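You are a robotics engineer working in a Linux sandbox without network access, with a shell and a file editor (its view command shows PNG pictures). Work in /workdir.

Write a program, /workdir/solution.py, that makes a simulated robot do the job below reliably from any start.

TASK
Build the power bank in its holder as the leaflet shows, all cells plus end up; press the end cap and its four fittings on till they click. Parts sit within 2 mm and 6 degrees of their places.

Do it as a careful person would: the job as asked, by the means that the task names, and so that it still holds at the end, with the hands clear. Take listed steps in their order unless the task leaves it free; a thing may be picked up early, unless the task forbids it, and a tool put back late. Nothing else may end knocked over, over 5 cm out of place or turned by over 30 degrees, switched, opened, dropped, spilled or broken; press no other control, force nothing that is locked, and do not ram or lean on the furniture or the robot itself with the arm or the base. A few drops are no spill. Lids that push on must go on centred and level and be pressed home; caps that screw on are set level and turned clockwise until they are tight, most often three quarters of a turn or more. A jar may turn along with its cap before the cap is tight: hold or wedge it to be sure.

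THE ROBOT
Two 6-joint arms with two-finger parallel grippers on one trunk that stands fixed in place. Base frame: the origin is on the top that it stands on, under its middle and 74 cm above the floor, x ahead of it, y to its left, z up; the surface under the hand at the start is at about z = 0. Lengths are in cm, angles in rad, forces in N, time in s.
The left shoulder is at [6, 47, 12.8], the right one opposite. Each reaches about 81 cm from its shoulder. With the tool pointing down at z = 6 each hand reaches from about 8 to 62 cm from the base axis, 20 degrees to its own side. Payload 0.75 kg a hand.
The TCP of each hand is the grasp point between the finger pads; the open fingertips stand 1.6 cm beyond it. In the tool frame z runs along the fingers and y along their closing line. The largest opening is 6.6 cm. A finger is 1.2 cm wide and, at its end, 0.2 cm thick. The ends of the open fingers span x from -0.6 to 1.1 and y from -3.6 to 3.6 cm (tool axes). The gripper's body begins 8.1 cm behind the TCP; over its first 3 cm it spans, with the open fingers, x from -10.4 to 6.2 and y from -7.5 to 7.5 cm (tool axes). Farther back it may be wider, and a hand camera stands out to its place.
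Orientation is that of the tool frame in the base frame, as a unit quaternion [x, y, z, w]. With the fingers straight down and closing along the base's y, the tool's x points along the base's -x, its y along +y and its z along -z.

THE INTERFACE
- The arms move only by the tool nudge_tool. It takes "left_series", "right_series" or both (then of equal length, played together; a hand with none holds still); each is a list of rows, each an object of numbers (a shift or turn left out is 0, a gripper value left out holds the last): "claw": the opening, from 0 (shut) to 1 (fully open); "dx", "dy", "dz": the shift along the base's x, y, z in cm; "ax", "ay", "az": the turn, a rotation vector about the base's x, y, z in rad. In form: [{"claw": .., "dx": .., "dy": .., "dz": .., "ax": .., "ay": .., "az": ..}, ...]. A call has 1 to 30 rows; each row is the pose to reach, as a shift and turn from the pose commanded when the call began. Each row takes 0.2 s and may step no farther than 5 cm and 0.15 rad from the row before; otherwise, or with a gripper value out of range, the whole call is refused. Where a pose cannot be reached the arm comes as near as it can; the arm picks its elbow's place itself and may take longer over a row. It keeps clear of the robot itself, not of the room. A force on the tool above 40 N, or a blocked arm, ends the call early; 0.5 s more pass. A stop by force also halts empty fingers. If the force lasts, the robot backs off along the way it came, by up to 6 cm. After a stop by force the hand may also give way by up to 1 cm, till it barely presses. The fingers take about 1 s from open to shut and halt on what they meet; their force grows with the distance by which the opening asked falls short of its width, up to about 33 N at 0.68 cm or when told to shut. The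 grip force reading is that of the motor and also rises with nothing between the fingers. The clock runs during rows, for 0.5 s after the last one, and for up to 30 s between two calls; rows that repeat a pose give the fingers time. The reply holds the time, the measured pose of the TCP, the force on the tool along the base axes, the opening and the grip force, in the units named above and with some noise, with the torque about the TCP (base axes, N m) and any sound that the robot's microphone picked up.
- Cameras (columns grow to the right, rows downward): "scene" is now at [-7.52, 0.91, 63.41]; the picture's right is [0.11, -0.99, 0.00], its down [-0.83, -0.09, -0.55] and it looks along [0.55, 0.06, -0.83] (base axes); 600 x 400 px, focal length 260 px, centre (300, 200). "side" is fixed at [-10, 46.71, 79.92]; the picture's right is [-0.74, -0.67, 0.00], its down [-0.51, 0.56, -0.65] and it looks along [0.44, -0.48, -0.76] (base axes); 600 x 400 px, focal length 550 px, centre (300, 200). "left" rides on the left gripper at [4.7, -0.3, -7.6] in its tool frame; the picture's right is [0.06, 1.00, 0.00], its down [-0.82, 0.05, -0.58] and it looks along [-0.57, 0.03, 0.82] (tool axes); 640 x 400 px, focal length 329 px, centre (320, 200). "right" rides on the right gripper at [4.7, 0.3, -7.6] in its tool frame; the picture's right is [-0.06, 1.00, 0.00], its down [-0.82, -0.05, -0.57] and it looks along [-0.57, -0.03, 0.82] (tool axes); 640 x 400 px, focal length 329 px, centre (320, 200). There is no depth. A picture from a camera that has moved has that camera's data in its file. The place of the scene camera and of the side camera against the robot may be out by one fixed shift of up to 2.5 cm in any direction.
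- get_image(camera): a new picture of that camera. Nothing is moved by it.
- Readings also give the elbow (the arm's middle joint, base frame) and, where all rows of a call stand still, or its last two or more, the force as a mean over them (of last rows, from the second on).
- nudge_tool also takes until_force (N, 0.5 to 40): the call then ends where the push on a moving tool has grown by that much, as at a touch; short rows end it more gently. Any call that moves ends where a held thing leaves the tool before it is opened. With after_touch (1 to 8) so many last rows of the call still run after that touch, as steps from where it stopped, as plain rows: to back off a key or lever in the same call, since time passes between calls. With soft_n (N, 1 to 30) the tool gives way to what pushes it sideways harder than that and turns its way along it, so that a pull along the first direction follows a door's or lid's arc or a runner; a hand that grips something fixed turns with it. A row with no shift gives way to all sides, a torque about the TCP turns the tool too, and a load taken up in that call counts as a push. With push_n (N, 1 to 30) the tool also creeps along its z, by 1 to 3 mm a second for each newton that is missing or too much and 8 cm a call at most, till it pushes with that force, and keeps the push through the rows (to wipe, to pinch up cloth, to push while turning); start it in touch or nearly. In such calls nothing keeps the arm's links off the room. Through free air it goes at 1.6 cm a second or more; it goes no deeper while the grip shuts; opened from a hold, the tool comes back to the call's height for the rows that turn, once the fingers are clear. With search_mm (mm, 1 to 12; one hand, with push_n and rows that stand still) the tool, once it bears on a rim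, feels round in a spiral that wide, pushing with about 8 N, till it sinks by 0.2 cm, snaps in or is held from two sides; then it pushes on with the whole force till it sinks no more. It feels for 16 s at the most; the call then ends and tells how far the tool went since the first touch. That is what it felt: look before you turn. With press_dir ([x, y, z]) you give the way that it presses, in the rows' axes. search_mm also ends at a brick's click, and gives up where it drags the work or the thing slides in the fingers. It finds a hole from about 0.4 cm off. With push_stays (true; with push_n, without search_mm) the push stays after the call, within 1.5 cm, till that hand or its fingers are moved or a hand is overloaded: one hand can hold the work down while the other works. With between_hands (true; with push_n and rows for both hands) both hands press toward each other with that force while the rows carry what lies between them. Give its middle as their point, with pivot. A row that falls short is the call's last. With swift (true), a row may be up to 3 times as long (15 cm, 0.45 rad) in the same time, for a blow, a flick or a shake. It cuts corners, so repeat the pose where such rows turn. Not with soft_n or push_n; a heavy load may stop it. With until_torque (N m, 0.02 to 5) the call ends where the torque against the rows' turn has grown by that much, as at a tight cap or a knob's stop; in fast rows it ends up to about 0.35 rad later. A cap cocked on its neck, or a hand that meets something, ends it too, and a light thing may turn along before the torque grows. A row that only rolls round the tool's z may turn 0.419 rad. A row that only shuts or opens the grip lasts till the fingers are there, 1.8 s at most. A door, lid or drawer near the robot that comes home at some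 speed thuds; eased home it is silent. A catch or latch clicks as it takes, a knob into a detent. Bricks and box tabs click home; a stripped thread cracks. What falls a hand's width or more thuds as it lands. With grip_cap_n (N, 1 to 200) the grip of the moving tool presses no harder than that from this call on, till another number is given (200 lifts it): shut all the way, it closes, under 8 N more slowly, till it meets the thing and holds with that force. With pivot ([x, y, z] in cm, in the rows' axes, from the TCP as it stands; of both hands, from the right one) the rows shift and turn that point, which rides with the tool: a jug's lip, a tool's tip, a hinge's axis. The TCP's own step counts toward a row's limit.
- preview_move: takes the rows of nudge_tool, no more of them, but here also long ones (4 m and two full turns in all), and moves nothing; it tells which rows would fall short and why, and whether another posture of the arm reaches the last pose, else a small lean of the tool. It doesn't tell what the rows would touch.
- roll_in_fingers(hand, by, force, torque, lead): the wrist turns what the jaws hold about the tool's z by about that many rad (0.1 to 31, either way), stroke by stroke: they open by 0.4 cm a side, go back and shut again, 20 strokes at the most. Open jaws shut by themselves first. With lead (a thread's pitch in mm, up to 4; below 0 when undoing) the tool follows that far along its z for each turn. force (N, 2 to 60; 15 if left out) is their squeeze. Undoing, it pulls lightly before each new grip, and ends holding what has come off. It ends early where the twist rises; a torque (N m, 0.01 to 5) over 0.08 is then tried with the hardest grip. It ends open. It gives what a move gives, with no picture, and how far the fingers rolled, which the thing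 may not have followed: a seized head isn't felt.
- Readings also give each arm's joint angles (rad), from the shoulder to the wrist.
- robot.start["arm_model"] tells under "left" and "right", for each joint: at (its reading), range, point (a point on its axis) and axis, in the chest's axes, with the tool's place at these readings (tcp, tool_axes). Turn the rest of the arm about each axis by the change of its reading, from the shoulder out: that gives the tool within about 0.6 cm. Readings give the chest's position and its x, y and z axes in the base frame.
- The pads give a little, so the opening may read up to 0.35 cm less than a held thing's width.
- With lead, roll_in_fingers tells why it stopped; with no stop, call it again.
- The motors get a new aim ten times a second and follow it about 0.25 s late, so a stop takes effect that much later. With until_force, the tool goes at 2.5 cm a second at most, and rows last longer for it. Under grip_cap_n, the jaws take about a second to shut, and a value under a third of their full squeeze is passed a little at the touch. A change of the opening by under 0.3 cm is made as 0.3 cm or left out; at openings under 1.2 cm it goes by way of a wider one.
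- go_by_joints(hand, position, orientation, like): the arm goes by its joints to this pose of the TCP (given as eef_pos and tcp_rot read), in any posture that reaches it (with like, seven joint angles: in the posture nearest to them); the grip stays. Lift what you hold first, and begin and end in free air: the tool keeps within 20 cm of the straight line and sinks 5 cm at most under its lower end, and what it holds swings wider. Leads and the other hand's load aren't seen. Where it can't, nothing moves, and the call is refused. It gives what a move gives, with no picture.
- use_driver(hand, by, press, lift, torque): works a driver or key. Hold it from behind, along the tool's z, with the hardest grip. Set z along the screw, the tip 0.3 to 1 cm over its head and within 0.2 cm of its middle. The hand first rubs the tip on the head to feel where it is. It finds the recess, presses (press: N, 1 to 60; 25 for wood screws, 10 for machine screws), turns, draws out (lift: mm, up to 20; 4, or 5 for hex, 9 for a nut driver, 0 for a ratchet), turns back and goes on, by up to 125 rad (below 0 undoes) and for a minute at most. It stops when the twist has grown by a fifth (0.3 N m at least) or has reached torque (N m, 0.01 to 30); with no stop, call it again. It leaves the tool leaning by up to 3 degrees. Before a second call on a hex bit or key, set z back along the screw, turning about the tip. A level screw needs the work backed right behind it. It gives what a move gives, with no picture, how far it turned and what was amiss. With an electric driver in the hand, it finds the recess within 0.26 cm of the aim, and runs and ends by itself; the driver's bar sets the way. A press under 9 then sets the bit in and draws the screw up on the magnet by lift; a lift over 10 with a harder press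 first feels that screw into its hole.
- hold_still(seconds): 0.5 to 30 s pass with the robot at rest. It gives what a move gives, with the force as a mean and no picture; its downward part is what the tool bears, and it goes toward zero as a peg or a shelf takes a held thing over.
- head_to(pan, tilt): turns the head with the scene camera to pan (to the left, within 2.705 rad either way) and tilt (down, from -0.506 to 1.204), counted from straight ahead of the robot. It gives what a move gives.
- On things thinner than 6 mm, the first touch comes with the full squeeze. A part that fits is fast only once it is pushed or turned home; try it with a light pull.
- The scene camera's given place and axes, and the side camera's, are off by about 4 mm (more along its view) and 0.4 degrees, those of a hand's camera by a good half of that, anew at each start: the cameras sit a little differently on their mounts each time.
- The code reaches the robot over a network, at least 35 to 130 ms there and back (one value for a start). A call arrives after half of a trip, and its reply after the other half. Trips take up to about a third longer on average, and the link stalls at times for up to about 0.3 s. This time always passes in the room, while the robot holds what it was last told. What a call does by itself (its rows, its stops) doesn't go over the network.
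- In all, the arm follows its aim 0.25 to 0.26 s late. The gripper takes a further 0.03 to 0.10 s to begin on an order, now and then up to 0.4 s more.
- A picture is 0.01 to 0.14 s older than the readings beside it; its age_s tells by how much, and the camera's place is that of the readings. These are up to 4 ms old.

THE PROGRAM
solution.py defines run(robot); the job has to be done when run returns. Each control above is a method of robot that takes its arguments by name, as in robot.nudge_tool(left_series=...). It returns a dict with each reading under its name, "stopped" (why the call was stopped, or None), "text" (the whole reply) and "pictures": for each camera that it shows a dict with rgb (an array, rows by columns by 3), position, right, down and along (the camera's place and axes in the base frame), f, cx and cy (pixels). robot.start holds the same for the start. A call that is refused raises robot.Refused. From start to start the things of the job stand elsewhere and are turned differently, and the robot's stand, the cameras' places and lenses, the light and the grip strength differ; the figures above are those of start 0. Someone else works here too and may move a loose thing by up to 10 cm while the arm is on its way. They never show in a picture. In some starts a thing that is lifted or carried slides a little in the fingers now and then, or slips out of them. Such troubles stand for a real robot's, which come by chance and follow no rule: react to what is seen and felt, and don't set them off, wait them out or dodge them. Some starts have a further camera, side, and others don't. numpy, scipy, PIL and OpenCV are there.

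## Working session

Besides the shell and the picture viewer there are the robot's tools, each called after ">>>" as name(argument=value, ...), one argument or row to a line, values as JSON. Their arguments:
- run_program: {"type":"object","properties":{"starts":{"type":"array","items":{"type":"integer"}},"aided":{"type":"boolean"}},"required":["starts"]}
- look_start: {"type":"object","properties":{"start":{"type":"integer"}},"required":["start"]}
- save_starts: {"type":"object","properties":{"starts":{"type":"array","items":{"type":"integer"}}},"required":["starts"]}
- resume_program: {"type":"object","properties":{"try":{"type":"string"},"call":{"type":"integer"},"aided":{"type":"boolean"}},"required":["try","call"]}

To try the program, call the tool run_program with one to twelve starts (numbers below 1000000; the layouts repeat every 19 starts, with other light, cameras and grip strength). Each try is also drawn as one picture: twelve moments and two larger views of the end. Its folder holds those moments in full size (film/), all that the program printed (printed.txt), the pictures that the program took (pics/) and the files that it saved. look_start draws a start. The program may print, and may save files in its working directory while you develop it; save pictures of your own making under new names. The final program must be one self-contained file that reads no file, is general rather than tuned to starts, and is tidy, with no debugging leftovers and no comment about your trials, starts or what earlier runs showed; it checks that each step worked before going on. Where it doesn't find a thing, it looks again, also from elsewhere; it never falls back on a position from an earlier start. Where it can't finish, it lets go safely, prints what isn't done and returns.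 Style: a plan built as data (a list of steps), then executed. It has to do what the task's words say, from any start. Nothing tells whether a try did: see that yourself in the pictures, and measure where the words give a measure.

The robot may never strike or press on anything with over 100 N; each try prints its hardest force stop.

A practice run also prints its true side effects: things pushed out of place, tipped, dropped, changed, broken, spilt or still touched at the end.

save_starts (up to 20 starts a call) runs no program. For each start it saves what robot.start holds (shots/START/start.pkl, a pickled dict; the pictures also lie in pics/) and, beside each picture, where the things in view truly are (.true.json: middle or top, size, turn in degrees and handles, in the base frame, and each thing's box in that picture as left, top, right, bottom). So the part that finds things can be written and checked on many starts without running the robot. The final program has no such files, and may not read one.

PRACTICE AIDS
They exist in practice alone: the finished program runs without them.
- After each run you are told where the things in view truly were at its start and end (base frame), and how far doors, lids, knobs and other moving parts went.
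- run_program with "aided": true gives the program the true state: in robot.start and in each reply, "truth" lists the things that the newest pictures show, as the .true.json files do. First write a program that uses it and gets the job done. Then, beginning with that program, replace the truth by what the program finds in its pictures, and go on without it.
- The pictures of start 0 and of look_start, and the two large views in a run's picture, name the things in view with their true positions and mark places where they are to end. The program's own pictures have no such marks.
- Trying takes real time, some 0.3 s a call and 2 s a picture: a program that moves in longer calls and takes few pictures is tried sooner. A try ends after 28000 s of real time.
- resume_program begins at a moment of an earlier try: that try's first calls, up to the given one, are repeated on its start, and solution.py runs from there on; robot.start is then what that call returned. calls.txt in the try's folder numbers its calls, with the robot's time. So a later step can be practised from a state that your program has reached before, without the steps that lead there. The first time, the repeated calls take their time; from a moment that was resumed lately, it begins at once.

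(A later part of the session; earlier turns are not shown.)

View /workdir/v/a.png

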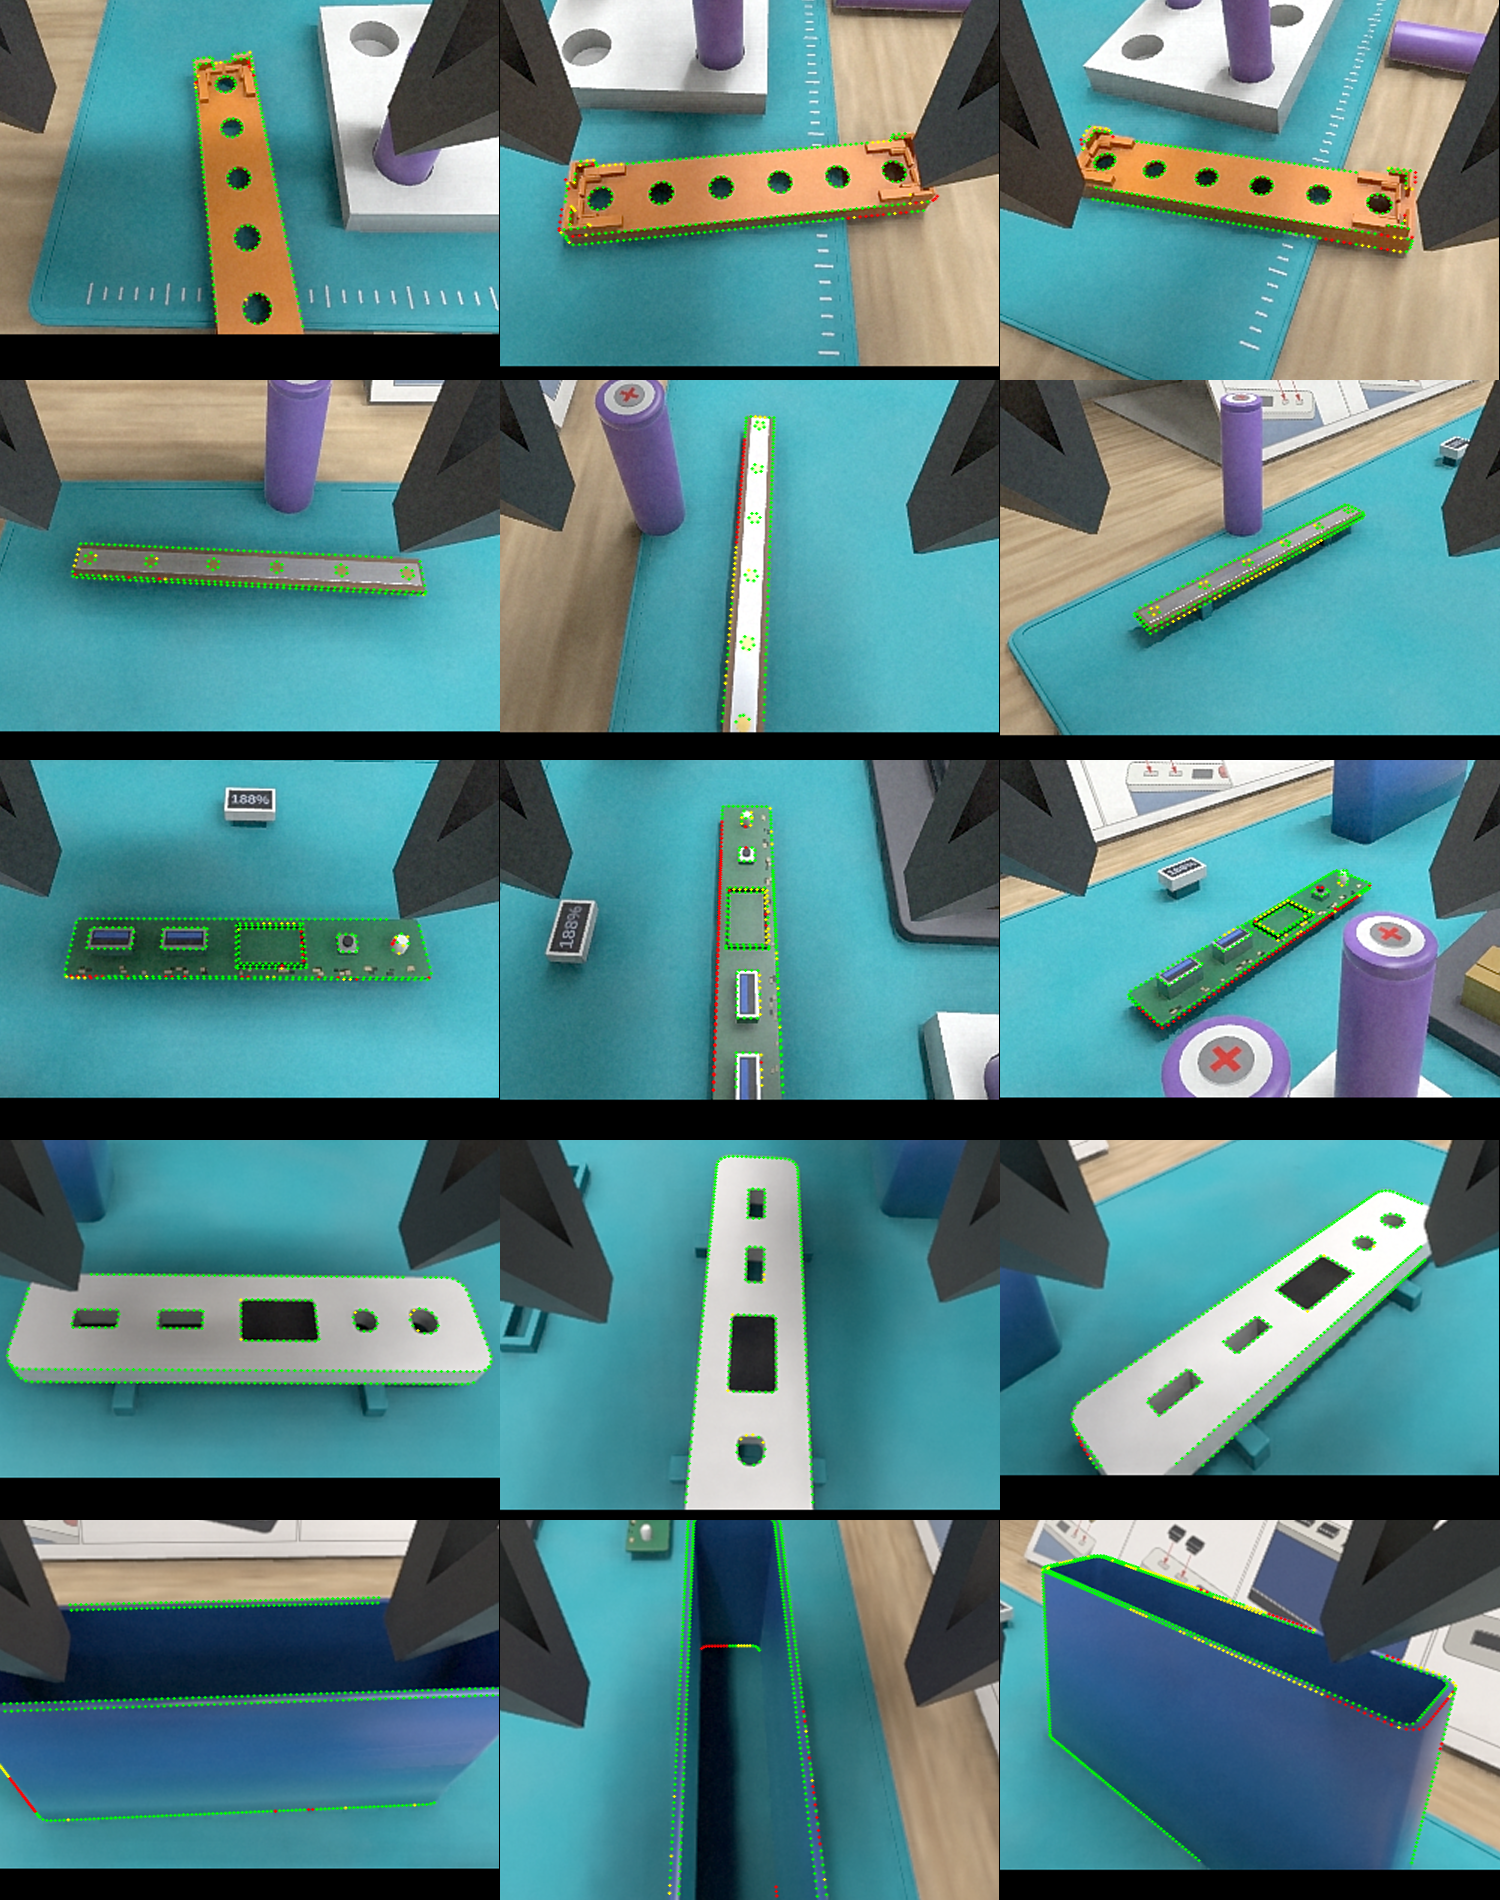

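```bash
cd /workdir; python3 dev/cal5.py "gauge,red,yellow,cover,cell" 3 4 && python3 -c "
import cv2
im=cv2.imread('v/a.png'); cv2.imwrite('v/a.png',cv2.resize(im,None,fx=.7,fy=.7,interpolation=cv2.INTER_AREA))"
```

```text
median err 0.123 g_l=2.024(0.005) g_w=1.222(0.004) g_fl=1.805(0.007) g_fw=0.994(0.005)
   z [np.float64(0.98), np.float64(1.0)] [1.0, 1.0, 0.99, 1.0, 1.0, 0.98, 1.0]
median err 0.147 r_r=0.600(0.003) r_z=0.437(0.034) r_h=0.983(0.033) r_s=0.280(0.025)
   z [np.float64(0.07), np.float64(0.35)] [1.0, 1.0, 1.0, 0.99, 1.0, 1.0, 0.86]
median err 0.269 y_r=0.604(0.004) y_z=0.444(0.096) y_h=1.156(0.095) y_s=0.327(0.148)
   z [np.float64(-0.04), np.float64(-0.14)] [0.84, 0.84, 0.84, 0.76, 1.0]
median err 0.209 p_l=1.679(0.006) p_w=0.983(0.005) p_z=0.562(0.017) p_h=1.020(0.015) p_r=0.117(0.012) p_sl=1.206(0.022) p_sw=0.497(0.018)
   z [np.float64(0.31), np.float64(0.28), np.float64(0.03), np.float64(0.31)] [0.98, 0.96, 1.0, 0.98, 0.96, 0.95, 0.93, 0.94, 1.0, 0.98, 1.0, 0.89, 0.89, 0.82]
median err 0.168 c_r=0.908(0.002) c_z0=0.068(0.012) c_z1=6.436(0.005) c_ring=0.665(0.003) c_but=0.407(0.004)
   z [np.float64(-0.0), np.float64(0.31), np.float64(-0.05)] [0.89, 0.68, 1.0, 0.98, 1.0, 0.83, 0.62, 0.8, 0.97, 0.68, 0.97, 1.0]
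```

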